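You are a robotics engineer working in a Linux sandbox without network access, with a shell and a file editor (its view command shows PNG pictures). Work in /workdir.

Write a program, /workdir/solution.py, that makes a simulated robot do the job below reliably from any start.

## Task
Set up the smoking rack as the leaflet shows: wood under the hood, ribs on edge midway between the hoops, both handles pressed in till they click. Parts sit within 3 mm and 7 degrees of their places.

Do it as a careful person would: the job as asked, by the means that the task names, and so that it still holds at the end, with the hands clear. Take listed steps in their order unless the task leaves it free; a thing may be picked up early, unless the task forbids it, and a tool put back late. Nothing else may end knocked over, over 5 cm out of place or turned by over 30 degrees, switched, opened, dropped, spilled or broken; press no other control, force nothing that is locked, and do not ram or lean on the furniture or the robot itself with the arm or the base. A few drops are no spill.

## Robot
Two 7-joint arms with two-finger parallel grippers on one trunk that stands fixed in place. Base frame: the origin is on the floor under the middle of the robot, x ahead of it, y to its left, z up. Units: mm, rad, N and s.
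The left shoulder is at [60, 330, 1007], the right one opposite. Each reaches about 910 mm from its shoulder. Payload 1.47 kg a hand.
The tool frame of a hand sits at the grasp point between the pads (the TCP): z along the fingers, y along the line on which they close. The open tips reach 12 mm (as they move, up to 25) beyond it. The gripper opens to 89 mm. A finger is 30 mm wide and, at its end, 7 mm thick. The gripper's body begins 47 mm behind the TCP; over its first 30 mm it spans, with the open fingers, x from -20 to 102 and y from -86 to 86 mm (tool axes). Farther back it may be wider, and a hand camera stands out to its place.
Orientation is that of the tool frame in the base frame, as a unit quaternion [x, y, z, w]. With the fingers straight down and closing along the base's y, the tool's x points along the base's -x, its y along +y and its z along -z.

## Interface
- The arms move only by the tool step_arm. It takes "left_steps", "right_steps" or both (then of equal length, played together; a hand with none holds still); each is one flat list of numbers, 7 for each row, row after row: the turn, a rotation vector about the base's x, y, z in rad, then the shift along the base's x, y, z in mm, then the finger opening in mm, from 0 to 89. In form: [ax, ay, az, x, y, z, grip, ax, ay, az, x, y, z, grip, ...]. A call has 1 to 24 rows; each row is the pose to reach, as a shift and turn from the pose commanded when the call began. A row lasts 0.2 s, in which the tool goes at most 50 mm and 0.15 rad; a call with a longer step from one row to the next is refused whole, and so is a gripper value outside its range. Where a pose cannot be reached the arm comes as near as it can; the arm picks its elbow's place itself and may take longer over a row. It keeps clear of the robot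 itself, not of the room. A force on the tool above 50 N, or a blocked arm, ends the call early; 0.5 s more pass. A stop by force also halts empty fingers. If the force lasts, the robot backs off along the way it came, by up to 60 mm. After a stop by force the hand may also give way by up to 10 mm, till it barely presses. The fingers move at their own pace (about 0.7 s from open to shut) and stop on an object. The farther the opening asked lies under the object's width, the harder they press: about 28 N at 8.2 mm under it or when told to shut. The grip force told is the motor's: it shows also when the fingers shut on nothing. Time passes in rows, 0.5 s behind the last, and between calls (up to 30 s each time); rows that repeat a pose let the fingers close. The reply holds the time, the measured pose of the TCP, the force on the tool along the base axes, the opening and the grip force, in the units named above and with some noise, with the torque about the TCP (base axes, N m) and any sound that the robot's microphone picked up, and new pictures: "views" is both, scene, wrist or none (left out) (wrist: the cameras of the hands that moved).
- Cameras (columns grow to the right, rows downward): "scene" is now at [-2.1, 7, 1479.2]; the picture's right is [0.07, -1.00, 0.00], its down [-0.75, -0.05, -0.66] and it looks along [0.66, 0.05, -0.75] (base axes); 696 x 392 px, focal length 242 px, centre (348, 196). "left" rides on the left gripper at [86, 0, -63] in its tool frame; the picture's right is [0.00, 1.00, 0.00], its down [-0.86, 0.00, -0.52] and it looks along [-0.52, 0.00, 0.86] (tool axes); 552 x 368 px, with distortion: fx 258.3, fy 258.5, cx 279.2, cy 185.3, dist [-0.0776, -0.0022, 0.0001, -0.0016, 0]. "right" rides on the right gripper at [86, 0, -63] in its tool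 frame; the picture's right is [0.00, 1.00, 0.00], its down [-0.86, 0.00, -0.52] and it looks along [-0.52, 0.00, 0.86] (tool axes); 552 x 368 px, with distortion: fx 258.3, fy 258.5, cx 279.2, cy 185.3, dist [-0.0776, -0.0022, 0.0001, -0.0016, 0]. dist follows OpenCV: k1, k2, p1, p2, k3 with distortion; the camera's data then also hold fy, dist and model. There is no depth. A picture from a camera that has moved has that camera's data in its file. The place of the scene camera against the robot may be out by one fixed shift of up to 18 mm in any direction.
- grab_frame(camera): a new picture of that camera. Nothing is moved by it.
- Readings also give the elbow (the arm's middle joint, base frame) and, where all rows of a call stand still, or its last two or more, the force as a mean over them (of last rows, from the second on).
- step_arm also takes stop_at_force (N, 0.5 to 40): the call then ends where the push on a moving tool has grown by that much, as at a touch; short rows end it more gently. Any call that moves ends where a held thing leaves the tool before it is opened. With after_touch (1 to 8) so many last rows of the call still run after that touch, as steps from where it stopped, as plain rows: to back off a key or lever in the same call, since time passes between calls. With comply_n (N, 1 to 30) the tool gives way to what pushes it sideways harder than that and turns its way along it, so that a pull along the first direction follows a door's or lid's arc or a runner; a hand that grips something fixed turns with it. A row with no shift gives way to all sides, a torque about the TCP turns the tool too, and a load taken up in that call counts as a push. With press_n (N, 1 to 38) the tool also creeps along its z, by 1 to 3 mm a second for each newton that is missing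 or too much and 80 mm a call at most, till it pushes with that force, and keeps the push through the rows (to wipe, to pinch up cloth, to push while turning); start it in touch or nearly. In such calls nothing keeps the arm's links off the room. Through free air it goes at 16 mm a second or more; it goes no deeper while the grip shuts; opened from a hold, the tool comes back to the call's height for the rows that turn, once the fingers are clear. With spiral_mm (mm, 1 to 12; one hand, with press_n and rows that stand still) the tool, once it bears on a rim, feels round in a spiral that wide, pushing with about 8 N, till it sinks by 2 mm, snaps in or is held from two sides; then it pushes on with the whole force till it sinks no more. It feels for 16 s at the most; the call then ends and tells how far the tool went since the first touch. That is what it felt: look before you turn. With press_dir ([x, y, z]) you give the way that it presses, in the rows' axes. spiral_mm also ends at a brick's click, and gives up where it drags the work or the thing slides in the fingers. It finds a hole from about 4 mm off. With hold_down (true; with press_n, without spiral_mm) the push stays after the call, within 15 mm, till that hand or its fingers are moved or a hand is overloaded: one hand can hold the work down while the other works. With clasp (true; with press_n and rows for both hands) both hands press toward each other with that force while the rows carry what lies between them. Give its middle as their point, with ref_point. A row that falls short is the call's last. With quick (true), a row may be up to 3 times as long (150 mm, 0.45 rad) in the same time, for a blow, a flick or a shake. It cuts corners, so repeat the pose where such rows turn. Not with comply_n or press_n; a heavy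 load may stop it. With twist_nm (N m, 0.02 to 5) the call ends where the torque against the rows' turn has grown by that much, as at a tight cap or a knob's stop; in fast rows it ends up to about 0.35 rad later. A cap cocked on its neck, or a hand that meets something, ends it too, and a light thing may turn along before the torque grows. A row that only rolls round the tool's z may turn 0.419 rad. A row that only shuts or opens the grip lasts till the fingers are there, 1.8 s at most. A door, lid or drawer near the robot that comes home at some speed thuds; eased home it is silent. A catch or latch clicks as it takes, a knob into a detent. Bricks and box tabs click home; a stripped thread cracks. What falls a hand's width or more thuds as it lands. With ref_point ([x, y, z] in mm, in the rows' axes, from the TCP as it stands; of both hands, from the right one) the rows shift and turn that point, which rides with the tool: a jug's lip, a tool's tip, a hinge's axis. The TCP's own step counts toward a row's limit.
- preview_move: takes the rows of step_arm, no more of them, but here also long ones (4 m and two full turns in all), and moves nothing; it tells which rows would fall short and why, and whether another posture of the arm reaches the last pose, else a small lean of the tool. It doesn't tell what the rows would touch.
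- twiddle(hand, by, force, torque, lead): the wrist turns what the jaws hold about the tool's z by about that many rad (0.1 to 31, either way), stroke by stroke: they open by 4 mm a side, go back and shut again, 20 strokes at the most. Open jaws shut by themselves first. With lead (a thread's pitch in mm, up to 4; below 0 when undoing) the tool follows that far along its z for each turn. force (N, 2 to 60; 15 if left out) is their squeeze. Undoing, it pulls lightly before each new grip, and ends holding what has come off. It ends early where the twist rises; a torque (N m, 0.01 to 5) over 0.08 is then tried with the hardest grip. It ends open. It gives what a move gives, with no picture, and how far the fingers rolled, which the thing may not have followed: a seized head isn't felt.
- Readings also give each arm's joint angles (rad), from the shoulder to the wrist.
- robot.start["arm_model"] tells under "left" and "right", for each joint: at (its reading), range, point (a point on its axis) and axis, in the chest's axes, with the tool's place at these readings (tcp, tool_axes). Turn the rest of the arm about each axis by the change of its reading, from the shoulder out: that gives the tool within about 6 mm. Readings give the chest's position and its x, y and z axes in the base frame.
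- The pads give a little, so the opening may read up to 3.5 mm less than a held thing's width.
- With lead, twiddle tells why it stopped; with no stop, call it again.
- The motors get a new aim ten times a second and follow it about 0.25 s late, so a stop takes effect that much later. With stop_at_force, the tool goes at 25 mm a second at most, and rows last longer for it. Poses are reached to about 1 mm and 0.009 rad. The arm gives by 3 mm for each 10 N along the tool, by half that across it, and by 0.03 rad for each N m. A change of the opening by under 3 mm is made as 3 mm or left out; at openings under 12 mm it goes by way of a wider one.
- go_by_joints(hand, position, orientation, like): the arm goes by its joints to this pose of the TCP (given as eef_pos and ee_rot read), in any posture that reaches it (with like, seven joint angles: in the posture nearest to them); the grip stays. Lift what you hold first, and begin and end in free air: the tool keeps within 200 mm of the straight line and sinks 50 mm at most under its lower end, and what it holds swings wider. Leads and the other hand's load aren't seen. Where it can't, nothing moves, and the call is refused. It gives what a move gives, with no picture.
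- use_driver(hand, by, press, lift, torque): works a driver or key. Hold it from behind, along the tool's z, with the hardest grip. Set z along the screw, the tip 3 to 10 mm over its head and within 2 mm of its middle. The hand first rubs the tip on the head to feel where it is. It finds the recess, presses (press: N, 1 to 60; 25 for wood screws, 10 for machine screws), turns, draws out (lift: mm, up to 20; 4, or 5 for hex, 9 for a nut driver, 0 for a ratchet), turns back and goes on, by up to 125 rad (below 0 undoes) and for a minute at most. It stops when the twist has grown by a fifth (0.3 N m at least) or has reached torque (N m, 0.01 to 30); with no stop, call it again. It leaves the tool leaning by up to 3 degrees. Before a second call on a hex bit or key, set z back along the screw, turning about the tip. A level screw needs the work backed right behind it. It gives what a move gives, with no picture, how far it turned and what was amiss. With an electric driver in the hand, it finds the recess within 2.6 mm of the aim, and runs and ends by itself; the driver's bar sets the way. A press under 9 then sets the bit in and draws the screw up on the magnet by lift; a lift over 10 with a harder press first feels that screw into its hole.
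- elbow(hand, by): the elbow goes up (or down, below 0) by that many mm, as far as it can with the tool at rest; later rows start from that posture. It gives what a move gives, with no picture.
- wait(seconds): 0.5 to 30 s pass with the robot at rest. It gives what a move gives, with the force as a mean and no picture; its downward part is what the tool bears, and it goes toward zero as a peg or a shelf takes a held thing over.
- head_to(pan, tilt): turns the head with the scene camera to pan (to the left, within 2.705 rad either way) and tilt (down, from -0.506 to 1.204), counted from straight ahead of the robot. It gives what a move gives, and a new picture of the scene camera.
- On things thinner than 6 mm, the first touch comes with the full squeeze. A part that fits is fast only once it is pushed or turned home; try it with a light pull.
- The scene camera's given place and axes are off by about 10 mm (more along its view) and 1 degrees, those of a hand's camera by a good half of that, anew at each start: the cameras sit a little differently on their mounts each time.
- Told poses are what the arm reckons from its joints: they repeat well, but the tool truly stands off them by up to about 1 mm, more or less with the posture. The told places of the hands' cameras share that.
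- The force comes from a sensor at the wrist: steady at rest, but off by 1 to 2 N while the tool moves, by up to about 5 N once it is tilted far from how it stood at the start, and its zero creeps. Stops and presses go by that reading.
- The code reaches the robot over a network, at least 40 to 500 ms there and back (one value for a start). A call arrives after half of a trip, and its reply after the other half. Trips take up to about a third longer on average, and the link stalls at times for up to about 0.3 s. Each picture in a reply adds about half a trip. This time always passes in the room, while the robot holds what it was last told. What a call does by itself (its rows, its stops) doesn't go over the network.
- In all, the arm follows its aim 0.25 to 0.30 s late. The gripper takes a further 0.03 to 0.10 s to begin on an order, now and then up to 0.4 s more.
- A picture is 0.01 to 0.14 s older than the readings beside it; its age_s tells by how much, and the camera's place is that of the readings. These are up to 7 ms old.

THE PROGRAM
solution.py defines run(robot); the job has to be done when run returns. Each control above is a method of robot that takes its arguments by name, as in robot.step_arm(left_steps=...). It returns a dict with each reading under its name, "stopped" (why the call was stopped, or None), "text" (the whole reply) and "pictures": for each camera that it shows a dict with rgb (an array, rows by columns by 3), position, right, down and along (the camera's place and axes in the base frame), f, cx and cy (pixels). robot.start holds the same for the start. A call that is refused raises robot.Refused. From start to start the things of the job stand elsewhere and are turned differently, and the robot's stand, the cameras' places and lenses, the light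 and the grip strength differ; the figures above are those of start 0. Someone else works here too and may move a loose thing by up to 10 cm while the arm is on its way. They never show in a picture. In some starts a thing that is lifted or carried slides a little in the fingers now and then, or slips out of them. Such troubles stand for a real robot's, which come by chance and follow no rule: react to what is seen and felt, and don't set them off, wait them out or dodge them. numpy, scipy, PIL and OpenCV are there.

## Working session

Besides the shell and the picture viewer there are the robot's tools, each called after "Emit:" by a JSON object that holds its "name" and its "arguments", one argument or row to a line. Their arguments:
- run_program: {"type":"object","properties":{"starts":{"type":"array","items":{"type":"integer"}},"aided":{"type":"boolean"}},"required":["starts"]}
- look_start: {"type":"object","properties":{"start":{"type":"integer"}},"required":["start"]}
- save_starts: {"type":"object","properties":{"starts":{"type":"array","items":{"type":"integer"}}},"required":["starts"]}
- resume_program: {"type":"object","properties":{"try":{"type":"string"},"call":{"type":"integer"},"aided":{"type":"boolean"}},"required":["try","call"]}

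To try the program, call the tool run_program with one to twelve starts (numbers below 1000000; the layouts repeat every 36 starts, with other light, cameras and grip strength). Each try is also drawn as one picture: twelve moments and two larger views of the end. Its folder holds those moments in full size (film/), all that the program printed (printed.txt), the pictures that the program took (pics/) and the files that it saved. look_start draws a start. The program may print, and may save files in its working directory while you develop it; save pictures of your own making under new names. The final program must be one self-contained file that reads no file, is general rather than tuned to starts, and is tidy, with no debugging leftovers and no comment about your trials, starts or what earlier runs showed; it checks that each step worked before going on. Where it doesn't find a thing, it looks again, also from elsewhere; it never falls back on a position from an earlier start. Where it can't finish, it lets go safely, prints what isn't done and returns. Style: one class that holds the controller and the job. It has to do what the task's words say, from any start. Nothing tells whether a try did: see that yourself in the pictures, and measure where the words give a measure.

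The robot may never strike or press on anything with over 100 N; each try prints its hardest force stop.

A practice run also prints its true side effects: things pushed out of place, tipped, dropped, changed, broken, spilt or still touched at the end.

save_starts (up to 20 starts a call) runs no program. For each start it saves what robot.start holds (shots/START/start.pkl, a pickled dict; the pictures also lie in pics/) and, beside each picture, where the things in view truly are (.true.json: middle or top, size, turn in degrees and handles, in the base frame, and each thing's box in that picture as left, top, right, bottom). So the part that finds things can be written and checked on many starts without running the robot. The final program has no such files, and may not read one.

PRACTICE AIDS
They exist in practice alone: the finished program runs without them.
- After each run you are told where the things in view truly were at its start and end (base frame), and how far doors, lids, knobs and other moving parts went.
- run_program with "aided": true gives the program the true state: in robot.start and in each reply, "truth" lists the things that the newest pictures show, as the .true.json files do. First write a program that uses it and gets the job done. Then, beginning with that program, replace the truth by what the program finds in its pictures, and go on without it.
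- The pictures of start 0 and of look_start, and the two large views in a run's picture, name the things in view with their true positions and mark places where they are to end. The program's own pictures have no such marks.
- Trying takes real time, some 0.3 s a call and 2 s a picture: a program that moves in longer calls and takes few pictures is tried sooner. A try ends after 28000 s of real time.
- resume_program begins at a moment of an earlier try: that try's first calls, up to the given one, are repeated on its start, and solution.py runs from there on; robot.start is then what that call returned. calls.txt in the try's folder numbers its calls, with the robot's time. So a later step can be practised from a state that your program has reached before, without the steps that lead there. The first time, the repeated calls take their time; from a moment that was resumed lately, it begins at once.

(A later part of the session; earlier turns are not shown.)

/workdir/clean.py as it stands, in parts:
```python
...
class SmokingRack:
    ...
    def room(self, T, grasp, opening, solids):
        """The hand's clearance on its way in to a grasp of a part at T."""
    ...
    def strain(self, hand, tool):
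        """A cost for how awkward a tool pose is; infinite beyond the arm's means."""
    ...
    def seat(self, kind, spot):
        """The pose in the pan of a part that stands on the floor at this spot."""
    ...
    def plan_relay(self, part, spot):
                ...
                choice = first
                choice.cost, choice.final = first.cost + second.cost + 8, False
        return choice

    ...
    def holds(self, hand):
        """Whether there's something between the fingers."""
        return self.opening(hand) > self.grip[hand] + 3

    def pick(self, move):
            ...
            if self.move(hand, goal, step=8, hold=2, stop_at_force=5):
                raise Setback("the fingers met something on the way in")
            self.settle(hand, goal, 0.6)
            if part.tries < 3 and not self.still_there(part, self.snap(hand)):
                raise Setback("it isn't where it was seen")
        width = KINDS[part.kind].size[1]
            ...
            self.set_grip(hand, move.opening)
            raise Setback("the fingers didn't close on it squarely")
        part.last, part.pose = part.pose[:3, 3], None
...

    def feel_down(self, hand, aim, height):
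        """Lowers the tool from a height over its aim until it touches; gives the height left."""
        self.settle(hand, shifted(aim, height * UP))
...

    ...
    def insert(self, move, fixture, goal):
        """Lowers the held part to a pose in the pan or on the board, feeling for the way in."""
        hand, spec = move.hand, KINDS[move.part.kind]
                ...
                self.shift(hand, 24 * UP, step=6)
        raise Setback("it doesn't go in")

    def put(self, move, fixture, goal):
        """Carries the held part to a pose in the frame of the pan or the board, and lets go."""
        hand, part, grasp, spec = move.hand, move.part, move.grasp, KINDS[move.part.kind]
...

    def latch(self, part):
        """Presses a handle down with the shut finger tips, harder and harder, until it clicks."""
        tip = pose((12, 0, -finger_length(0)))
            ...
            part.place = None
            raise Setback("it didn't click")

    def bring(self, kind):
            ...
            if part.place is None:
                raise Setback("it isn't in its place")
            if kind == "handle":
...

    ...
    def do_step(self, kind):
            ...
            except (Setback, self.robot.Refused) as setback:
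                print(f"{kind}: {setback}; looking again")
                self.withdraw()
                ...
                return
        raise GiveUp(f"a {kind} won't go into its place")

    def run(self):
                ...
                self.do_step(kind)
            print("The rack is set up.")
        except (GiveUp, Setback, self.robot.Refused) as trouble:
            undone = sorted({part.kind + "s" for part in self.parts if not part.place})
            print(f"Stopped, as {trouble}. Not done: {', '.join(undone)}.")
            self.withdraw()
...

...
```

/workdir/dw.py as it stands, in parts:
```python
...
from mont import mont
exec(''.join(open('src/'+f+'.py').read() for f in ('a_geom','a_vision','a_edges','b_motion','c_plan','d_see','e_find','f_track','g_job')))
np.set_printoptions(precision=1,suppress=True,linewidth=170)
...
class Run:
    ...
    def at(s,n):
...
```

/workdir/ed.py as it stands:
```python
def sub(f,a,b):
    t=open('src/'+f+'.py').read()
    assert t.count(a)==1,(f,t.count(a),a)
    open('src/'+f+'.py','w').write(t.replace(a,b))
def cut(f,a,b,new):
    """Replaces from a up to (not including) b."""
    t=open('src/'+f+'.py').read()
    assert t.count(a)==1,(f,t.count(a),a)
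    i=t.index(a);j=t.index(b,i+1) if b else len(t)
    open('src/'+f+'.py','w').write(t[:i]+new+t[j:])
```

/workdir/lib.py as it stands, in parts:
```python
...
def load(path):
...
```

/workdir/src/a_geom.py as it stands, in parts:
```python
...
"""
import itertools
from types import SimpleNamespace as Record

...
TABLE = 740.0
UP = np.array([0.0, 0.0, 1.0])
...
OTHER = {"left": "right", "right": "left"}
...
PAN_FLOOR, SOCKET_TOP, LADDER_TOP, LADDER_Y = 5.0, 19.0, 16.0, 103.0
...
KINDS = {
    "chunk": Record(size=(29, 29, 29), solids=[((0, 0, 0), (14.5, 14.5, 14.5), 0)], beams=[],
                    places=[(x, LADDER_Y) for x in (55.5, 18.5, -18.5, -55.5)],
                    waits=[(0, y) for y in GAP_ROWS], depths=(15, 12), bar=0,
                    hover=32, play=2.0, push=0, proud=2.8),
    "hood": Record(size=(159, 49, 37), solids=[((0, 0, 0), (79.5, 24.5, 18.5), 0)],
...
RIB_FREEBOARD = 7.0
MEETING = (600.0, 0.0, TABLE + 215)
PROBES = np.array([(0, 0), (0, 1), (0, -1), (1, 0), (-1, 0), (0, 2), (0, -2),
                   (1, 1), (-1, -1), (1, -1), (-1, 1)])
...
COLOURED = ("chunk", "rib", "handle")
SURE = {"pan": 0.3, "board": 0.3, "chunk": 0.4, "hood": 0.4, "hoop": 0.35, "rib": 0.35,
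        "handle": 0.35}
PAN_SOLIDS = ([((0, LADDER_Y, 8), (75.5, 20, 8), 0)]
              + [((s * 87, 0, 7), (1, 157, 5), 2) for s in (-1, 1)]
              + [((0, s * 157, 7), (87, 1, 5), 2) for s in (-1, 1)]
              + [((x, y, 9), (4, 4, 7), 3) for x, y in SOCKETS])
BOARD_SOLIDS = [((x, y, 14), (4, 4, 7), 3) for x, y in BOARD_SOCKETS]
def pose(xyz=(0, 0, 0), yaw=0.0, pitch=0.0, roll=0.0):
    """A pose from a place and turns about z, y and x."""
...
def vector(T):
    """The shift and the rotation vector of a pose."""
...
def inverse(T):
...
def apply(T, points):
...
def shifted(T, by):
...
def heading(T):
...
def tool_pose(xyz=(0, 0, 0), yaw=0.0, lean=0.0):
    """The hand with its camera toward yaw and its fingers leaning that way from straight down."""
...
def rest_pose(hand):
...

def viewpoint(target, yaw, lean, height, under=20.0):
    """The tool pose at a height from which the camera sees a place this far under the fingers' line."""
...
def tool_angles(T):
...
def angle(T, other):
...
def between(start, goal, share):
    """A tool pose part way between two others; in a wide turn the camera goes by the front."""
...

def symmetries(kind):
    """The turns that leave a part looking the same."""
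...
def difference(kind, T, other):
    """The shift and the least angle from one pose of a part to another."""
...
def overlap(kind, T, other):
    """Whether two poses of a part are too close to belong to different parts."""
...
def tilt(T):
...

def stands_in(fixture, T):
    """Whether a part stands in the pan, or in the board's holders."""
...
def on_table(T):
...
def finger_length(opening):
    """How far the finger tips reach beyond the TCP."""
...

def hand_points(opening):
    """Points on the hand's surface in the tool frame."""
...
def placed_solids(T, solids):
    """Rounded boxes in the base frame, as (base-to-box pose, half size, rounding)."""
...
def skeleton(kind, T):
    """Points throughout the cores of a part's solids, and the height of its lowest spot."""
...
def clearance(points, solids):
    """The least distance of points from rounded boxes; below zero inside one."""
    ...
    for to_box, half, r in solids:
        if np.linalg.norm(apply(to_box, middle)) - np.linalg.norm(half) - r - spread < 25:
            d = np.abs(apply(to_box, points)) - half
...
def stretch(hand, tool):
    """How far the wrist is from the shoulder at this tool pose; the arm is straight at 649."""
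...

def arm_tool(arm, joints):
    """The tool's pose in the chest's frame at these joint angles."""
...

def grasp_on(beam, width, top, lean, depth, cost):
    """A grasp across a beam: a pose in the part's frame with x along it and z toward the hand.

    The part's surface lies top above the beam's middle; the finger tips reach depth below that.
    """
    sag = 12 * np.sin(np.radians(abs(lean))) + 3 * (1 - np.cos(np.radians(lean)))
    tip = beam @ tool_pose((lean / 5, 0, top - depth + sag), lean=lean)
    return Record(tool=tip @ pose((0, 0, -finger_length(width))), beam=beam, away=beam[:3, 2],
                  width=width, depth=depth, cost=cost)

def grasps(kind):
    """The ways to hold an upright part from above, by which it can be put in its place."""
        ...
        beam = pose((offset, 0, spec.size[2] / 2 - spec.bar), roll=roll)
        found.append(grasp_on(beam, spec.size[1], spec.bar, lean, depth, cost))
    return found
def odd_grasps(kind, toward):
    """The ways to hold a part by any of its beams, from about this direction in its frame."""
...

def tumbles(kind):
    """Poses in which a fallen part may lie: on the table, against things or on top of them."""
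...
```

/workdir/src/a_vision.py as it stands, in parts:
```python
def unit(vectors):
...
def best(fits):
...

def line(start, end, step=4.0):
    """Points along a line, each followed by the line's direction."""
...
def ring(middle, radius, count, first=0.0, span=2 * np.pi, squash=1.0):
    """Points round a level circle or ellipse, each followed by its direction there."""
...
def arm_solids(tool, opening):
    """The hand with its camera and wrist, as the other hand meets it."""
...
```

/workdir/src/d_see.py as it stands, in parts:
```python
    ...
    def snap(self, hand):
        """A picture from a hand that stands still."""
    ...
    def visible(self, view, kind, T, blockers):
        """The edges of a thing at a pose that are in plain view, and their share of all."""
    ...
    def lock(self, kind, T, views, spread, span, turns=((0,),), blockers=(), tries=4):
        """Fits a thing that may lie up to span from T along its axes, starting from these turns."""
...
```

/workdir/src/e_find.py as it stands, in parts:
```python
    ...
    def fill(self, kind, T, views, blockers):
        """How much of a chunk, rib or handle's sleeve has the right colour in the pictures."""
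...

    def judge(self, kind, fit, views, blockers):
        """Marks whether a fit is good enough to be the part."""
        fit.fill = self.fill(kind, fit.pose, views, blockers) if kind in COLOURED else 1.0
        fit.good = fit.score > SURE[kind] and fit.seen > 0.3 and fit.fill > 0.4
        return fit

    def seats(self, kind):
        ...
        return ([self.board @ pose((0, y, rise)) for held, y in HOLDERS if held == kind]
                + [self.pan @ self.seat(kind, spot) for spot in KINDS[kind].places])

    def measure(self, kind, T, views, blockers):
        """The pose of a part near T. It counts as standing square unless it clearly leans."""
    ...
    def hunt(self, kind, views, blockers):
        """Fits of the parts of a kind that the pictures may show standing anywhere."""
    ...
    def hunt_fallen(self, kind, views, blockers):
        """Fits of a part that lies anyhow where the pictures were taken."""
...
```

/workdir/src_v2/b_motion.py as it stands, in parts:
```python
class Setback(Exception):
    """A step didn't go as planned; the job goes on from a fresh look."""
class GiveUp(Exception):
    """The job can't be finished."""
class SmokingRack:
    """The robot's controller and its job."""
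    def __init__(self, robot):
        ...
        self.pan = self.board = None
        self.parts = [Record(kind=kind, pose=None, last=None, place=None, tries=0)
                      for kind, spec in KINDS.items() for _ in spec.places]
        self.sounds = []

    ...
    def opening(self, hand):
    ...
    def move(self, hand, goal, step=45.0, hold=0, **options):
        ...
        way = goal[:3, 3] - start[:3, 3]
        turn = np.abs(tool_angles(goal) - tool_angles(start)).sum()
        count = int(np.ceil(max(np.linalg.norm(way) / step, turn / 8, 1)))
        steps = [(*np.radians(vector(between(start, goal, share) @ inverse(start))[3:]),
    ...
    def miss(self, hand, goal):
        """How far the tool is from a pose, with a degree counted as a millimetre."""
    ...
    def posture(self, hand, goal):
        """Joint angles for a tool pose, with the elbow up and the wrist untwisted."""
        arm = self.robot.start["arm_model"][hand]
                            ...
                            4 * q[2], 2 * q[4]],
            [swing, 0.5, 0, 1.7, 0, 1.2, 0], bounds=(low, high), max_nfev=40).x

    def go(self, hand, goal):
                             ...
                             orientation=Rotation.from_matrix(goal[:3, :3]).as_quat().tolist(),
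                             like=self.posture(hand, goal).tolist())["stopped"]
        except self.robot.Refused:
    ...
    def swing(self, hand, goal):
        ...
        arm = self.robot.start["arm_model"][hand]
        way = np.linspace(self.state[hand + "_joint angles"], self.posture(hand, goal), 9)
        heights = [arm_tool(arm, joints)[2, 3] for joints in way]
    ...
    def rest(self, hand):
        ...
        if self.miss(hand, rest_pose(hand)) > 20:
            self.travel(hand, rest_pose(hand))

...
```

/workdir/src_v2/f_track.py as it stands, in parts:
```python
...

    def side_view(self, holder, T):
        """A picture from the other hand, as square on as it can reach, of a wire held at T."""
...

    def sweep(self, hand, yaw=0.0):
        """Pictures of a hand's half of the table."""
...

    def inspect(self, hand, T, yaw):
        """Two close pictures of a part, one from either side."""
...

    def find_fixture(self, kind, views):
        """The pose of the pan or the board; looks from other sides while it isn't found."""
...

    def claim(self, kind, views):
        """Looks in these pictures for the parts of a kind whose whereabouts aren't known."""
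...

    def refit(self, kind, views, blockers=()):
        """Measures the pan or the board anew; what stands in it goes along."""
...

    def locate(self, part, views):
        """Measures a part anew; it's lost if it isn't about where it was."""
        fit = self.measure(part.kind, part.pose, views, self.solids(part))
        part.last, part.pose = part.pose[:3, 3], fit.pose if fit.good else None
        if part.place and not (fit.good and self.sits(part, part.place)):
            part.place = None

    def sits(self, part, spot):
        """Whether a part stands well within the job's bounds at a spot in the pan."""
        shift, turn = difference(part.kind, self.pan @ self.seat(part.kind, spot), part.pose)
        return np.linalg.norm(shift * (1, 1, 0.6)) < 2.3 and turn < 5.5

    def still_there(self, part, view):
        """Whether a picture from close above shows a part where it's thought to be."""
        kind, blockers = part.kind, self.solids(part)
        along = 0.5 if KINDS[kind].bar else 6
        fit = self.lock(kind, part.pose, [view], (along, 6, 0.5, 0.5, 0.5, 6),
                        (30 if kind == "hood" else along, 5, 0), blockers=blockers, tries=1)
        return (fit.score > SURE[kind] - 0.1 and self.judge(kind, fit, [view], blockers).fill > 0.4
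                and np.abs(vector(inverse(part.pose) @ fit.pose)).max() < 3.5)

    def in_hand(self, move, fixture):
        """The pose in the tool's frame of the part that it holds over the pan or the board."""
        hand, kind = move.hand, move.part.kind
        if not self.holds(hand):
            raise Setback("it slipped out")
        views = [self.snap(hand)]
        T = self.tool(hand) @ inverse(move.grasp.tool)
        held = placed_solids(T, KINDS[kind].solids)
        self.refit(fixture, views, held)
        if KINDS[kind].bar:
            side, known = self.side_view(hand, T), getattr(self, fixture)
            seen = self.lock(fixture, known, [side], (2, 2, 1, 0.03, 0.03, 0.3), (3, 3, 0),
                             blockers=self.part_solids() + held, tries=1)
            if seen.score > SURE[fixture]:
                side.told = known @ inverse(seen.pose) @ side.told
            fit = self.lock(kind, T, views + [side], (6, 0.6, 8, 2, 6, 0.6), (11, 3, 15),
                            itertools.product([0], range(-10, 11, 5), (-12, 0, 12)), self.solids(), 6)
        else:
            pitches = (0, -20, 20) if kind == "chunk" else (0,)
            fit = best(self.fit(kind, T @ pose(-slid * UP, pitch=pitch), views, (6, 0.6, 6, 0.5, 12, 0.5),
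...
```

```bash
cd /workdir && cat > src/c_plan.py <<'E'

    # ---- Planning: which hand takes which part where, and how ----

    def of_kind(self, kind):
        return [part for part in self.parts if part.kind == kind]

    def part_solids(self, without=None):
        return [solid for part in self.parts if part is not without and part.pose is not None
                for solid in placed_solids(part.pose, KINDS[part.kind].solids)]

    def solids(self, without=None):
        """All on the table that the hand must not touch, and that may hide a part."""
        return (placed_solids(self.pan, PAN_SOLIDS) + placed_solids(self.board, BOARD_SOLIDS)
                + self.part_solids(without))

    def whim(self, part):
        """A random cost that makes the hand try another way after setbacks with a part."""
        return self.random.uniform(0, np.clip(2 * part.failures, 0, 6))

    def plan(self, part, start, spot, hands=SIDE):
        """The best way for one hand to bring a part from a pose to a spot in the pan, if any."""
        kind = part.kind
        skews = (0, -10, 10) if kind == "chunk" else (0,)
        starts = [(abs(skew) / 3 + tilt(start @ turn) ** 2 / 300, start @ turn @ pose(yaw=skew))
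                  for turn in symmetries(kind) if tilt(start @ turn) < 56 for skew in skews]
        options, ends = [], goals(kind, spot)
        for hand, grasp in itertools.product(hands, self.grasps[kind]):
            picks = [(cost + strain(hand, T @ grasp.tool), T) for cost, T in starts]
            puts = [(strain(hand, self.pan @ T @ grasp.tool), T) for T in ends]
            options += [(grasp.cost + a + b + self.whim(part), hand, grasp, source, goal)
                        for a, source in picks for b, goal in puts if a + b < np.inf]
        solids, choice = self.solids(part), None
        for cost, hand, grasp, source, goal in sorted(options, key=lambda option: option[0]):
            if choice and cost >= choice.cost:
                break
            at_goal = room(shifted(self.pan @ goal, grasp.gap * UP), grasp, 6, solids)
            if at_goal < 0.5:
                continue
            for spare, extra in ((14, 0), (8, 1.5)):
                at_source = room(source, grasp, spare, solids)
                total = cost + extra + 1.5 * max(0, 4 - at_source) + max(0, 2.5 - at_goal)
                if at_source > 0 and (choice is None or total < choice.cost):
                    choice = Record(cost=total, part=part, hand=hand, grasp=grasp, source=source,
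                                    goal=goal, spare=spare, spot=spot, final=True, fallen=False)
        return choice

    def plan_relay(self, part, spot):
        """The first of two moves that bring a part to its place by way of a spot in the pan."""
        others = [other.pose for other in self.of_kind(part.kind)]
        choice = None
        for wait in KINDS[part.kind].waits:
            waiting = self.pan @ seat(part.kind, wait)
            if wait == spot or any(overlap(part.kind, T, waiting) for T in others):
                continue
            first = self.plan(part, part.pose, wait)
            second = first and self.plan(part, waiting, spot, [OTHER[first.hand]])
            if second and (choice is None or first.cost + second.cost + 8 < choice.cost):
                choice = first
                choice.cost, choice.final = first.cost + second.cost + 8, False
        return choice

    def plan_rescue(self, part, spot):
        """The best way to pick up a fallen part that the hands then turn upright, if any."""
        lowest = skeleton(part.kind, part.pose)[1]
        T, floor = shifted(part.pose, max(0, TABLE - lowest) * UP), np.clip(lowest, TABLE, TABLE + 10)
        options = [(grasp.cost + strain(hand, T @ grasp.tool) + self.whim(part) + 12, hand, grasp)
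                   for grasp in odd_grasps(part.kind, T[2, :3]) for hand in SIDE]
        solids, choice = self.solids(part) + placed_solids(T, KINDS[part.kind].solids), None
        for cost, hand, grasp in sorted(options, key=lambda option: option[0]):
            if cost >= (choice.cost if choice else np.inf):
                break
            for spare in (14, 7):
                clear = room(T, grasp, spare, solids, floor)
                total = cost + 1.5 * max(0, 5 - clear)
                if clear > -1 and (choice is None or total < choice.cost):
                    choice = Record(cost=total, part=part, hand=hand, grasp=grasp, source=T,
                                    goal=None, spare=spare, spot=spot, final=True, fallen=True)
        return choice

    def plan_part(self, part, spot):
        """The best first move of a part on its way to a place, if there is any."""
        moves = [self.plan(part, part.pose, spot)]
        if not moves[0] or moves[0].cost > 10 and not self.nearly_there(moves[0]):
            moves.append(self.plan_relay(part, spot))
            if tilt(part.pose) > 15 or not any(moves):
                moves.append(self.plan_rescue(part, spot))
        return min(filter(None, moves), key=lambda move: move.cost, default=None)

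    def nearly_there(self, move):
        """Whether a move only has to shift its part a little."""
        return not move.fallen and (
            np.abs(vector(inverse(self.pan @ move.goal) @ move.source)) < (9, 9, 13, 12, 12, 12)).all()

    def next_move(self, kind):
        """The next move for this kind of part: the place farthest from the supply goes first."""
        loose = [part for part in self.of_kind(kind) if not part.placed]
        taken = [part.spot for part in self.of_kind(kind) if part.placed]
        free = [spot for spot in KINDS[kind].places if spot not in taken]
        supply = apply(inverse(self.pan), self.supply[kind])
        strays = [part for part in loose if stands_in(self.pan, part.pose)]
        for spot in sorted(free, key=lambda spot: -abs(spot[1] - 9 * supply[1]) - spot[0] / 9):
            there = [part for part in loose if overlap(kind, part.pose, self.pan @ seat(kind, spot))]
            for movers in [there] if there else [strays, loose]:
                if moves := list(filter(None, (self.plan_part(part, spot) for part in movers))):
                    return min(moves, key=lambda move: move.cost)
        return None

    def way_out(self, move, rise):
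        """The level shift, this high above where a part lay, that gets it out from under things."""
        points = np.vstack([skeleton(move.part.kind, move.source)[0],
                            apply(move.source @ move.grasp.tool, hand_points(move.grasp.width))])
        solids = self.solids(move.part)

        def cost(by):
            path = rise * UP + np.vstack([np.linspace(0, by, 8), np.linspace(by, by + 80 * UP, 14)])
            return np.linalg.norm(by) / 15 + sum(max(0, 6 - clearance(points + p, solids)) for p in path)

        return min([np.zeros(3)] + [far * pose(yaw=yaw)[:3, 0] for yaw in range(0, 360, 30)
                                    for far in (15, 35, 60)], key=cost)

    def plan_handover(self, move):
        """How the other hand can take over a part: fit for its place if may be, or else anyhow."""
        kind, taker, solids = move.part.kind, OTHER[move.hand], self.solids()
        options = [(grasp.cost + strain(taker, self.pan @ goal @ grasp.tool), grasp, goal, turn)
                   for goal in goals(kind, move.spot) for turn in symmetries(kind)
                   for grasp in self.grasps[kind]]
        options += [(25 + grasp.cost, grasp, None, np.eye(4))
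                    for toward in (*np.eye(3), *-np.eye(3)) for grasp in odd_grasps(kind, toward)]
        for cost, grasp, goal, turn in sorted(options, key=lambda option: option[0]):
            giving = Record(tool=turn @ move.grasp.tool, width=move.grasp.width)
            if cost < np.inf and can_meet(kind, giving, grasp, 6) and (
                    goal is None or room(shifted(self.pan @ goal, grasp.gap * UP), grasp, 6, solids) > 1):
                T = self.meeting({move.hand: giving.tool, taker: grasp.tool})
                if T is not None:
                    return Record(giving=giving, grasp=grasp, goal=goal, pose=T)
        raise Setback("the other hand can't get at it")

    def meeting(self, tools):
        """A pose in the air in which both arms can hold a part with their tools placed thus on it."""
        across = np.eye(4)
        across[:3, :3] = Rotation.align_vectors(
            [(0, 1, 0)], [unit((tools["right"] - tools["left"])[:3, 2])])[0].as_matrix()
        least, choice = np.inf, None
        for pitch in range(0, 360, 30):
            T, cost = pose(MEETING, pitch=pitch) @ across, 0.0
            for hand, tool in tools.items():
                goal = T @ tool
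                if goal[2, 2] > 0.2 or goal[0, 2] < -0.2 or stretch(hand, goal) > 610:
                    cost = np.inf
                elif cost < least:
                    joints = self.posture(hand, goal)
                    cost += (joints.x[[2, 4, 6]] ** 2).sum() if joints.cost < 200 else np.inf
            if cost < least:
                least, choice = cost, T
        return choice
E
cat > e8.py <<'E'
from ed import *
sub('a_geom','def grasp_on(beam, width, top, lean, depth, cost):','def grasp_on(beam, width, top, lean, depth, cost, gap=0.0):')
sub('a_geom','''reach depth below that.
    """''','''reach depth below that.
    Held so, it has to be let go from gap above its place.
    """''')
sub('a_geom','''beam=beam, away=beam[:3, 2],
                  width=width, depth=depth, cost=cost)''','''away=beam[:3, 2],
                  width=width, depth=depth, cost=cost, gap=gap)''')
sub('a_geom','''        found.append(grasp_on(beam, spec.size[1], spec.bar, lean, depth, cost))''','''        gap = depth - RIB_FREEBOARD if kind == "rib" else 0
        found.append(grasp_on(beam, spec.size[1], spec.bar, lean, depth, cost, gap))''')
sub('a_geom','def stands_in(','''def seat(kind, spot):
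    """The pose in the pan of a part that stands on the floor at this spot."""
    return pose((*spot, PAN_FLOOR + KINDS[kind].size[2] / 2))


def goals(kind, spot):
    return [seat(kind, spot) @ turn for turn in symmetries(kind) if tilt(turn) < 1]


def stands_in(''')
sub('a_geom','def arm_tool(','''def strain(hand, tool):
    """A cost for how awkward a tool pose is; infinite beyond the arm's means."""
    yaw = abs(heading(tool))
    if yaw > 115 or tool[2, 2] > -0.55 or tool[2, 0] < -0.15:
        return np.inf
    far = max(stretch(hand, tool), stretch(hand, shifted(tool, 40 * UP)))
    return max(0, far - 585) / 10 + max(0, far - 620) / 4 + (yaw / 80) ** 2 if far < 636 else np.inf


def arm_tool(''')
sub('a_geom','def tumbles(','''def room(T, grasp, spare, solids, floor=TABLE + 5):
    """The hand's clearance on its way in to a grasp of a part at T, with spare mm of opening."""
    points = apply(grasp.tool, hand_points(grasp.width + spare))
    points = apply(T, np.vstack([points + grasp.away * d for d in (0, 8, 18, 30)]))
    return clearance(points, solids) if points[:, 2].min() > floor else -np.inf


def can_meet(kind, one, other, margin):
    """Whether two hands can come to and leave these grasps of a part, clear of each other."""
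    def clear(moving, still):
        points = np.vstack([apply(moving.tool, hand_points(moving.width + 12) - back * UP)
                            for back in (0, 12, 30)])
        return (clearance(points, placed_solids(np.eye(4), KINDS[kind].solids)) > margin - 4
                and clearance(points, arm_solids(still.tool, still.width)) > margin)

    return one.tool[:3, 2] @ other.tool[:3, 2] < 0.5 and clear(other, one) and clear(one, other)


def tumbles(''')
sub('a_geom','import itertools\n','import functools\nimport itertools\n')
sub('a_geom','def symmetries(','@functools.cache\ndef symmetries(')
sub('a_geom','def hand_points(','@functools.cache\ndef hand_points(')
sub('b_motion','''        self.parts = [Record(kind=kind, pose=None, last=None, place=None, tries=0)
                      for kind, spec in KINDS.items() for _ in spec.places]
''','''        self.parts = [Record(kind=kind, pose=None, last=None, spot=None, placed=False, failures=0,
                             clicked=False, pressed=kind != "handle")
                      for kind, spec in KINDS.items() for _ in spec.places]
        self.supply = {}
        self.random = np.random.default_rng(0)
''')
sub('b_motion','''        turn = np.abs(tool_angles(goal) - tool_angles(start)).sum()
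        count = int(np.ceil(max(np.linalg.norm(way) / step, turn / 8, 1)))''','''        turn = 20 * max(angle(end, between(end, other, 0.05))
                        for end, other in ((start, goal), (goal, start)))
        count = int(np.ceil(max(np.linalg.norm(way) / step, turn / 6, 1)))''')
sub('b_motion','''        """Joint angles for a tool pose, with the elbow up and the wrist untwisted."""''','''        """Solves for the joint angles of a tool pose, with the elbow up and the wrist untwisted."""''')
sub('b_motion','max_nfev=40).x','max_nfev=40)')
sub('b_motion','self.posture(hand, goal).tolist()','self.posture(hand, goal).x.tolist()')
sub('b_motion','self.posture(hand, goal), 9)','self.posture(hand, goal).x, 9)')
sub('b_motion','self.travel(hand, rest_pose(hand))','self.travel(hand, rest_pose(hand))')
sub('e_find','self.seat(kind, spot)','seat(kind, spot)')
cut('f_track','    def side_view(','    def sweep(','''    def side_view(self, holder, T, held):
        """A picture from the other hand, as near and square on as it gets, of a part held at T."""
        hand, holding = OTHER[holder], arm_solids(self.tool(holder), self.opening(holder))
        spots = [viewpoint(T[:3, 3], -SIDE[hand] * yaw, 62, height, 10)
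                 for yaw in range(0, 100, 10) for height in range(90, 270, 25)]
        spots.sort(key=lambda spot: spot[2, 3] - 500 * abs(spot[:3, 2] @ T[:3, 1]))
        solids = self.solids() + held
        for spot in spots:
            points = apply(spot, hand_points(89))
            if (stretch(hand, spot) < 615 and clearance(points, solids) > 22
                    and clearance(points, holding) > 45):
                if self.miss(hand, spot) > 60:
                    self.travel(hand, spot)
                break
        if self.grip[hand] < 89:
            self.set_grip(hand, 89)
        view = self.snap(hand)
        view.fingers += holding
        return view

''')
cut('f_track','    def inspect(','    def find_fixture','''    def look_round(self, place, spread, height):
        """Four pictures from above the corners of a square round a place."""
        return [self.look(nearer_hand(place), np.array([place[0] + 30 + x, place[1] + y, TABLE]),
                          height=height)
                for x, y in spread * np.array([(-1, -1), (-1, 1), (1, 1), (1, -1)])]

    def inspect(self, part, hand, yaw):
        """Measures a part anew in close pictures, and the pan or board that it's in; gives these."""
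        place = part.pose[:3, 3]
        if tilt(part.pose) > 15:
            views = self.look_round(place, 50, 130)
        else:
            views = [self.look(hand, place + aside * pose(yaw=yaw)[:3, 1], yaw) for aside in (65, -65)]
        if stands_in(self.pan, part.pose) or KINDS[part.kind].bar:
            self.refit(self.fixture_of(part.pose), views)
        self.locate(part, views)
        return views

    def fixture_of(self, T):
        return "pan" if stands_in(self.pan, T) else "board"

''')
sub('a_geom','def viewpoint(','''def nearer_hand(place):
    return "left" if place[1] > 0 else "right"


def viewpoint(''')
sub('a_geom','- r - spread < 25:','- r - spread < 45:')
cut('f_track','    def claim(','    def refit(','''    def lost(self, kind):
        return [part for part in self.of_kind(kind) if part.pose is None]

    def claim(self, kind, views, fallen=False):
        """Looks in these pictures for the parts of a kind whose whereabouts aren't known."""
        if not self.lost(kind):
            return
        fits = self.hunt(kind, views, self.solids())
        if fallen and KINDS[kind].beams:
            fits += sorted(self.hunt_fallen(kind, views, self.solids()), key=merit)[-1:]
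        for fit in sorted(fits, key=merit, reverse=True):
            known = [part.pose for part in self.of_kind(kind) if part.pose is not None]
            if self.lost(kind) and fit.good and not any(overlap(kind, fit.pose, T) for T in known):
                self.lost(kind)[0].pose = fit.pose

    def search(self, kind):
        """Looks for lost parts: round where they last were, then all over the table."""
        for part in self.lost(kind):
            if part.last is not None:
                views = self.look_round(part.last, 70, 170)
                self.refit("pan", views)
                self.claim(kind, views, fallen=True)
        for yaw, hand in itertools.product((0, 25, -25), SIDE):
            if self.lost(kind):
                self.claim(kind, self.sweep(hand, yaw), fallen=True)
        if self.lost(kind):
            raise GiveUp(f"a {kind} isn't to be found")
        self.supply.setdefault(kind, np.mean([part.pose[:3, 3] for part in self.of_kind(kind)], axis=0))

''')
sub('a_vision','def line(','''def merit(fit):
    return fit.good * fit.score * fit.seen ** 0.3


def line(''')
sub('e_find','''    def judge(self, kind, fit, views, blockers):
        """Marks whether a fit is good enough to be the part."""
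        fit.fill = self.fill(kind, fit.pose, views, blockers) if kind in COLOURED else 1.0
        fit.good = fit.score > SURE[kind] and fit.seen > 0.3 and fit.fill > 0.4
''','''    def judge(self, kind, fit, views, blockers):
        """Marks whether a fit will do for a part that is expected there, and for one that isn't."""
        fit.fill = self.fill(kind, fit.pose, views, blockers) if kind in COLOURED else 1.0
        fit.fair = fit.score > SURE[kind] - 0.08 and fit.seen > 0.3 and fit.fill > 0.4
        fit.good = fit.fair and fit.score > SURE[kind] and on_table(fit.pose)
''')
cut('f_track','    def locate(',None,'''    def locate(self, part, views):
        """Measures a part anew; it's lost if it isn't about where it was."""
        fit = self.measure(part.kind, part.pose, views, self.solids(part))
        part.last, part.pose = part.pose[:3, 3], fit.pose if fit.fair else None
        part.placed = bool(fit.fair and part.spot and self.sits(part))

    def sits(self, part):
        """Whether a part stands within the job's bounds at its spot: well within, unless it won't."""
        spec = KINDS[part.kind]
        shift, turn = difference(part.kind, self.pan @ seat(part.kind, part.spot), part.pose)
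        bound = 2.8 if spec.bar or part.placed else min(1.8 + 0.3 * part.failures, 2.8)
        return np.hypot(*shift[:2]) < bound and shift[2] < spec.proud and turn < 6

    def still_there(self, part, view):
        """Whether a picture from close above shows a part where it's thought to be."""
        kind, blockers = part.kind, self.solids(part)
        along = 0.5 if KINDS[kind].bar else 6
        fit = self.lock(kind, part.pose, [view], (along, 6, 0.5, 0.5, 0.5, 6), (along, 5, 0),
                        blockers=blockers, tries=1)
        return fit.score > 0.2 and self.judge(kind, fit, [view], blockers).fill > 0.4

    def in_hand(self, move, fixture):
        """The pose in the tool's frame of the part that it holds over the pan or the board."""
        hand, kind, spec = move.hand, move.part.kind, KINDS[move.part.kind]
        if not self.holds(hand):
            raise Setback("it slipped out")
        own, T = self.snap(hand), self.tool(hand) @ inverse(move.grasp.tool)
        held = placed_solids(T, spec.solids)
        self.refit(fixture, [own], held)
        side, known = self.side_view(hand, T, held), getattr(self, fixture)
        seen = self.lock(fixture, known, [side], (2, 2, 1, 0.03, 0.03, 0.3), (3, 3, 0),
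                         blockers=self.part_solids() + held, tries=1)
        if seen.score > SURE[fixture]:
            side.told = known @ inverse(seen.pose) @ side.told
        if spec.bar:
            bar = pose((spec.size[2] / 2 - spec.bar) * UP)
            T = best(self.fit(kind, T @ bar @ pose(roll=roll) @ inverse(bar), [own],
                              (0.1, 1, 0.1, 2, 0.1, 0.3)) for roll in (0, -10, 10)).pose
        kept = self.fit(kind, T, [side], (0.7, 0.05, 0.7, 0.05, 0.5, 0.05), self.solids(), (2, 1.5))
        slid = self.lock(kind, T, [side], (4, 0.05, 6, 0.05, 3, 0.05), (spec.size[0] / 4, 0, 15),
                         [(0, pitch) for pitch in range(-12, 13, 4)], self.solids(), 6)
        return inverse(self.tool(hand)) @ (slid if slid.score > kept.score + 0.08 else kept).pose

    def in_air(self, kind, T, holder):
        """The pose, near T, of a part that one hand holds out to the other."""
        if not self.holds(holder):
            raise Setback("it slipped out")
        views = [self.snap(hand) for hand in SIDE]
        for view in views:
            view.fingers += arm_solids(self.tool(OTHER[view.hand]), self.opening(OTHER[view.hand]))
        pinch = self.tool(holder) @ pose(20 * UP)
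        return best(self.fit(kind, pinch @ pose(pitch=pitch, roll=roll) @ inverse(pinch) @ T, views,
                             (4, 4, 4, 15, 15, 15), (), (9, 7, 5, 3, 2, 1.5), prior=T)
                    for pitch, roll in itertools.product(range(-30, 31, 10), repeat=2)).pose
''')
E
python3 e8.py && cat > src/g_job.py <<'E'

    # ---- The job ----

    def holds(self, hand):
        """Whether there's something between the fingers."""
        return self.opening(hand) > self.grip[hand] + 3

    def squeeze(self, hand, width):
        """Shuts the fingers on something this wide; opens them again if they find otherwise."""
        before = self.grip[hand]
        self.set_grip(hand, width - 10)
        if not -3 < self.opening(hand) - width < 2.5:
            self.set_grip(hand, before)
        return self.holds(hand)

    def take_hold(self, move):
        """Brings the fingers round a part, watching it on the way in, and shuts them."""
        hand, part, grasp = move.hand, move.part, move.grasp
        tool, away = move.source @ grasp.tool, move.source[:3, :3] @ grasp.away
        self.rest(OTHER[hand])
        self.set_grip(hand, grasp.width + move.spare)
        self.travel(hand, shifted(tool, 50 * away))
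        for standoff in (grasp.depth + 8, 7 if move.fallen else 0):
            goal = shifted(tool, standoff * away)
            if self.move(hand, goal, step=8, hold=2, stop_at_force=5):
                raise Setback("the fingers met something on the way in")
            self.settle(hand, goal, 0.6)
            if part.failures < 3 and not move.fallen and not self.still_there(part, self.snap(hand)):
                raise Setback("it isn't where it was seen")
        if move.fallen:
            self.shift(hand, -11 * away, step=1.5, stop_at_force=3)
        part.pose = part.spot = None
        self.sounds.clear()
        if not self.squeeze(hand, grasp.width):
            raise Setback("the fingers didn't close on it squarely")

    def lift(self, move):
        """Lifts a part from where it lay; a fallen one is drawn out from under things first."""
        if move.fallen:
            for by in (16 * UP, self.way_out(move, 16), 70 * UP):
                if by.any() and self.shift(move.hand, by, step=4, stop_at_force=7):
                    self.set_grip(move.hand, move.grasp.width + move.spare)
                    raise Setback("it didn't come free")
        else:
            self.shift(move.hand, 25 * UP, step=6)
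        if not self.holds(move.hand):
            raise Setback("it slipped out")

    def hand_over(self, move):
        """Holds a part out to the other hand, which takes it if it sits as expected."""
        giver, taker, kind = move.hand, OTHER[move.hand], move.part.kind
        plan = self.plan_handover(move)
        self.set_grip(taker, plan.grasp.width + 14)
        self.travel(giver, plan.pose @ plan.giving.tool, hang=100)
        self.travel(taker, plan.pose @ plan.grasp.tool @ pose(-100 * UP), hang=0)
        try:
            T = self.in_air(kind, plan.pose, giver)
            move.grasp = Record(tool=inverse(T) @ self.tool(giver), width=move.grasp.width)
            if (angle(T, plan.pose) < 25 and can_meet(kind, move.grasp, plan.grasp, 1)
                    and not self.move(taker, T @ plan.grasp.tool @ pose(-50 * UP), step=20)
                    and not self.move(taker, T @ plan.grasp.tool, step=8, hold=2, stop_at_force=5)
                    and self.squeeze(taker, plan.grasp.width)):
                move.hand, move.grasp, move.goal = taker, plan.grasp, plan.goal
        finally:
            free = OTHER[move.hand]
            if self.holds(free):
                self.set_grip(free, self.opening(free) + 12)
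            self.shift(free, -100 * self.tool(free)[:3, 2], step=15)
            self.rest(free)

    def feel_down(self, hand, aim, height):
        """Lowers the tool from a height over its aim until it touches; gives the height left."""
        self.settle(hand, shifted(aim, height * UP))
        self.shift(hand, -height * UP, step=2.5, stop_at_force=4)
        return self.tool(hand)[2, 3] - aim[2, 3]

    def push_home(self, move, fixture, goal, held):
        """Pushes the legs of a held wire down their sockets and sets it plumb; tells if they're in."""
        hand, spec = move.hand, KINDS[move.part.kind]
        for force in (spec.push, 1.6 * spec.push):
            self.press(hand, force)
            self.press(hand, 1)
            seen = self.in_hand(move, fixture)
            home = getattr(self, fixture) @ goal
            wire, felt = (inverse(home) @ self.tool(hand) @ T for T in (seen, held))
            top, feet = apply(wire, np.outer((0.5, -0.5), spec.size[2] * UP))
            if np.abs(feet[:2]).max() > 5:
                return False
            if min(wire[2, 3], felt[2, 3] + 1) < spec.proud:
                self.shift(hand, -np.clip(top[1], -4, 4) * home[:3, 1], step=2)
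                return True
        return False

    def insert(self, move, fixture, goal):
        """Lowers the held part to a pose in the pan or on the board, feeling for the way in."""
        hand, spec = move.hand, KINDS[move.part.kind]
        for x, y in (PROBES[:, ::-1] if spec.bar else PROBES) * spec.play:
            held = self.in_hand(move, fixture)
            gap = np.clip(move.grasp.gap + (move.grasp.tool @ held)[2, 3], 0, move.grasp.gap)
            aim = getattr(self, fixture) @ goal @ pose((x, y, gap)) @ inverse(held)
            height = self.feel_down(hand, aim, self.tool(hand)[2, 3] - aim[2, 3])
            if height > (12.5 if spec.bar else 6):
                self.shift(hand, 5 * UP)
            elif not spec.bar or self.push_home(move, fixture, goal, held):
                return
            else:
                self.shift(hand, 24 * UP, step=6)
        raise Setback("it doesn't go in")

    def let_go(self, move, fixture, goal):
        if not self.holds(move.hand):
            raise Setback("it slipped out")
        self.set_grip(move.hand, max(14, move.grasp.width + 6))
        move.part.pose = getattr(self, fixture) @ goal
        move.part.clicked |= "snap" in self.sounds
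        self.shift(move.hand, 45 * move.part.pose[:3, :3] @ move.grasp.away)

    def put(self, move, fixture, goal):
        """Carries the held part to a pose in the frame of the pan or the board, and lets go."""
        grasp, spec = move.grasp, KINDS[move.part.kind]
        self.travel(move.hand, shifted(getattr(self, fixture) @ goal @ grasp.tool, spec.hover * UP),
                    hang=110 if move.fallen else grasp.tool[2, 3] + spec.size[2] / 2 + 10)
        self.insert(move, fixture, goal)
        self.let_go(move, fixture, goal)

    def correct(self, move):
        """Shifts a held part that stands nearly in its place right into it, and lets go."""
        if KINDS[move.part.kind].bar:
            if not self.push_home(move, "pan", move.goal, inverse(move.grasp.tool)):
                return False
        else:
            aim = self.pan @ move.goal @ move.grasp.tool
            height = self.tool(move.hand)[2, 3] - aim[2, 3] + 2
            self.shift(move.hand, 2 * UP)
            self.move(move.hand, shifted(aim, height * UP), step=2)
            if self.feel_down(move.hand, aim, height) > 5:
                return False
        self.let_go(move, "pan", move.goal)
        return True

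    def carry(self, move):
        """Makes a move. A part that doesn't go in is put back where it stood."""
        origin = self.fixture_of(move.source)
        self.take_hold(move)
        try:
            if not (self.nearly_there(move) and self.correct(move)):
                self.lift(move)
                for _ in range(6):
                    if move.goal is None:
                        self.hand_over(move)
                if move.goal is None:
                    raise Setback("the hands can't turn it upright")
                self.put(move, "pan", move.goal)
        except Setback:
            move.part.last = self.tool(move.hand)[:3, 3]
            if self.holds(move.hand) and not move.fallen:
                self.rest(OTHER[move.hand])
                self.put(move, origin, inverse(getattr(self, origin)) @ move.source)
            raise

    def latch(self, part):
        """Presses a handle down with the shut finger tips, harder and harder, until it clicks."""
        tip = pose((12, 0, -finger_length(0)))
        ways = [(hand, part.pose @ pose(44 * UP) @ tool_pose(yaw=yaw, lean=lean) @ tip, lean)
                for hand in SIDE for yaw in (0, 180) for lean in (8, 18, 28, 38, 48)]
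        hand, top, _ = min(ways, key=lambda way: strain(*way[:2]) + way[2] / 15)
        self.rest(OTHER[hand])
        self.travel(hand, shifted(top, 40 * UP))
        self.set_grip(hand, 0)
        self.settle(hand, shifted(top, 15 * UP))
        self.shift(hand, -17 * UP, step=4, stop_at_force=4)
        self.sounds.clear()
        for force in (10, 16, 22, 28, 33, 38):
            if "snap" not in self.sounds:
                self.press(hand, force)
        self.press(hand, 1)
        self.shift(hand, 40 * UP)
        part.pressed = part.clicked or "snap" in self.sounds
        if not part.pressed:
            part.placed, part.spot = False, None
            raise Setback("it didn't click")

    def bring(self, move):
        """Takes a part, after a close look, to its place or to where the other hand can reach it."""
        part, place = move.part, move.place
        self.claim(part.kind, self.inspect(part, move.hand, heading(move.source @ move.grasp.tool)))
        if part.placed:
            return
        move = part.pose is not None and self.plan_part(part, place)
        if not move:
            raise Setback("it isn't as it was seen")
        self.carry(move)
        if move.spot == place:
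            part.spot = place
            views = self.inspect(part, move.hand, heading(self.tool(move.hand)))
            for other in self.of_kind(part.kind):
                if other is not part and other.placed and not KINDS[part.kind].bar and all(
                        self.visible(view, other.kind, other.pose, self.solids(other))[1] > 0.8
                        for view in views):
                    self.locate(other, views)
            if not part.placed:
                raise Setback("it isn't in its place")

    def lay_down(self, hand):
        """Puts what a hand holds down on a clear spot of the table."""
        spots = [(x, y * SIDE[hand], TABLE + 15) for x in (570, 530) for y in range(0, 500, 50)]
        spot = max(spots, key=lambda spot: clearance(ring(spot, 50, 12)[:, :3], self.solids()))
        self.rest(OTHER[hand])
        self.travel(hand, shifted(tool_pose(spot, lean=15), 130 * UP), hang=100)
        self.shift(hand, -115 * UP, step=6, stop_at_force=4)
        self.set_grip(hand, self.opening(hand) + 12)
        for part in self.parts:
            part.last = spot if part.pose is None else part.last

    def withdraw(self):
        """Backs the hands away from the things, and puts down what they still hold."""
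        for hand in sorted(SIDE, key=self.holds):
            with contextlib.suppress(Setback, self.robot.Refused):
                if self.holds(hand):
                    self.lay_down(hand)
                if self.tool(hand)[2, 3] < TABLE + 125:
                    self.shift(hand, -35 * self.tool(hand)[:3, 2])
                self.rest(hand)

    def advance(self, kind):
        """Does the next thing that a step of the leaflet needs, and gets over a setback in it."""
        concerned = [part for part in self.of_kind(kind) if not part.placed]
        try:
            self.search(kind)
            if not concerned:
                concerned = [min(self.of_kind(kind), key=lambda part: (part.pressed, part.failures))]
                self.latch(*concerned)
            elif move := self.next_move(kind):
                concerned = [move.part]
                self.bring(move)
            else:
                for part in concerned:
                    self.inspect(part, nearer_hand(part.pose[:3, 3]), self.random.uniform(-20, 20))
                raise Setback("no hand can get at it")
        except (Setback, self.robot.Refused) as setback:
            print(f"{kind}: {setback}")
            self.withdraw()
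            for part in concerned:
                part.failures += 1
                if part.failures > 10:
                    raise GiveUp(f"a {kind} won't go into its place") from setback

    def undone(self):
        """The kinds of parts that aren't all in place yet, in the leaflet's order."""
        return [kind for kind in KINDS
                if not all(part.placed and part.pressed for part in self.of_kind(kind))]

    def run(self):
        try:
            self.survey()
            for _ in range(120):
                if not self.undone():
                    break
                self.advance(self.undone()[0])
                if not self.undone():
                    for part in self.of_kind("hood") + self.of_kind("rib"):
                        self.inspect(part, nearer_hand(part.pose[:3, 3]), 0)
        except (GiveUp, Setback, self.robot.Refused) as trouble:
            print(f"Stopped, as {trouble}.")
        self.withdraw()
        print(f"Not done: {', '.join(self.undone())}." if self.undone() else "The rack is set up.")


def run(robot):
    SmokingRack(robot).run()
E
python3 - <<'E'
from ed import *
sub('a_geom','import functools\n','import contextlib\nimport functools\n')
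sub('c_plan','goal=goal, spare=spare, spot=spot, final=True,','goal=goal, spare=spare, spot=spot, place=spot,')
sub('c_plan','goal=None, spare=spare, spot=spot, final=True,','goal=None, spare=spare, spot=spot, place=spot,')
sub('c_plan','choice.cost, choice.final = first.cost + second.cost + 8, False','choice.cost, choice.place = first.cost + second.cost + 8, spot')
sub('c_plan','others = [other.pose for other in self.of_kind(part.kind)]','others = [other.pose for other in self.of_kind(part.kind) if other.pose is not None]')
E
cat > t18.py <<'E'
from dw import *
start=pickle.load(open(glob.glob('shots/*/start.pkl')[0],'rb'))
for run,n0,kind in (('020_start102',818,'handle'),('020_start107',286,'hoop'),('020_start77',419,'hoop')):
    R=Run(run);ns=[n for n in R.by if n>=n0][:2];S=R.at(n0);views=[R.view(n) for n in ns];S.robot.start=start;S.state=dict(start)
    f='/tmp/%s.pkl'%run
    try: T=pickle.load(open(f,'rb'))
    except OSError:
        T=max(S.hunt_fallen(kind,views,S.solids()),key=merit).pose;pickle.dump(T,open(f,'wb'))
    part=S.lost(kind)[0];part.pose=T;t0=time.time();m=S.plan_part(part,views[0].p['spot'])
    print(run,T[:3,3],tilt(T),'%.1fs'%(time.time()-t0))
    if not m: print('no move');continue
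    tool=m.source@m.grasp.tool;print('  pick',m.hand,m.fallen,'cost %.1f'%m.cost,tool[:3,3],tool_angles(tool),m.grasp.width,m.grasp.depth,m.spare,'tip',apply(m.grasp.tool,25*UP),'out',S.way_out(m,16));part.pose=None
    while m.goal is None:
        t0=time.time();p=S.plan_handover(m);a,b=m.hand,OTHER[m.hand]
        print('  ->',b,'tip',apply(p.grasp.tool,25*UP),'z',p.grasp.tool[:3,2],'cost %.1f'%p.grasp.cost,p.goal is not None,'%.1fs'%(time.time()-t0))
        for h,g in ((a,p.giving),(b,p.grasp)): q=S.posture(h,p.pose@g.tool);print('       ',h,(p.pose@g.tool)[:3,2],q.x,'%.0f'%q.cost,q.fun[:6])
        m.hand,m.grasp,m.goal=b,p.grasp,p.goal
E
python3 t18.py
```

```text
020_start102 [792.2  21.8 781.5] 68.86594441850548 0.2s
  pick left True cost 16.5 [740.4  58.7 794.4] [-96.6 -21.1  12. ] 6 17 14 tip [-48.9 -13.  -24. ] out [0. 0. 0.]
  -> right tip [ 3.6 -0.  23.8] z [ 0.3 -0.  -1. ] cost 0.0 True 0.5s
        left [ 0.8 -0.7 -0. ] [ 0.4  0.8 -0.   2.2 -0.3 -1.5 -1.2] 0 [ 0.  0.  0.  0. -0. -0.]
        right [ 0.8  0.7 -0. ] [ 0.4  0.6 -0.   2.4 -0.4 -1.4  0.5] 0 [-0. -0.  0. -0.  0.  0.]
020_start107 [743.6 105.2 749.7] 91.13570618901522 0.6s
  pick left True cost 28.8 [728.9  88.7 773.4] [-33.9 -11.8   0. ] 6 5.2 7 tip [ 2.1 -0.4 22. ] out [ -0. -60.   0.]
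  -> right tip [-35.   14.3 -12. ] z [0. 1. 0.] cost 0.9 False 2.2s
        left [-0.1 -1.  -0. ] [ 0.2  1.4 -0.3  0.7 -1.3 -1.7 -0.5] 4 [-0.  0.  0.  0. -0.  0.]
        right [-0.1  1.  -0. ] [-0.   0.8  0.2  1.5  1.5  1.4  0.9] 5 [ 0. -0. -0. -0.  0.  0.]
  -> left tip [ 9.8 -1.3 15.8] z [ 0.7 -0.1 -0.7] cost 4.0 True 0.5s
        right [-0.1  0.8 -0.6] [ 0.2  0.4  0.1  1.7  1.   1.1 -0.8] 2 [ 0.  0. -0. -0. -0. -0.]
        left [-0.1 -0.8 -0.6] [0.2 0.5 0.1 1.5 0.9 1.2 0.1] 2 [ 0.  0. -0.  0. -0. -0.]
020_start77 [715.7  23.4 751.8] 95.57103074863943 0.2s
  pick left True cost 16.9 [681.9  11.7 775.7] [-82.9 -15.6  -0. ] 6 8 14 tip [ 34.9  -3.2 -14.1] out [60.  0.  0.]
  -> right tip [ 3.7 -0.   9.5] z [ 0.3 -0.  -1. ] cost 0.0 True 0.5s
        left [ 0.2 -0.7 -0.7] [0.3 0.3 0.1 1.8 0.9 0.7 1.5] 2 [-0.  0. -0.  0.  0.  0.]
        right [ 0.2  0.7 -0.7] [ 0.3  0.2  0.1  1.9  0.9  0.7 -0.5] 2 [ 0. -0. -0. -0. -0. -0.]
```

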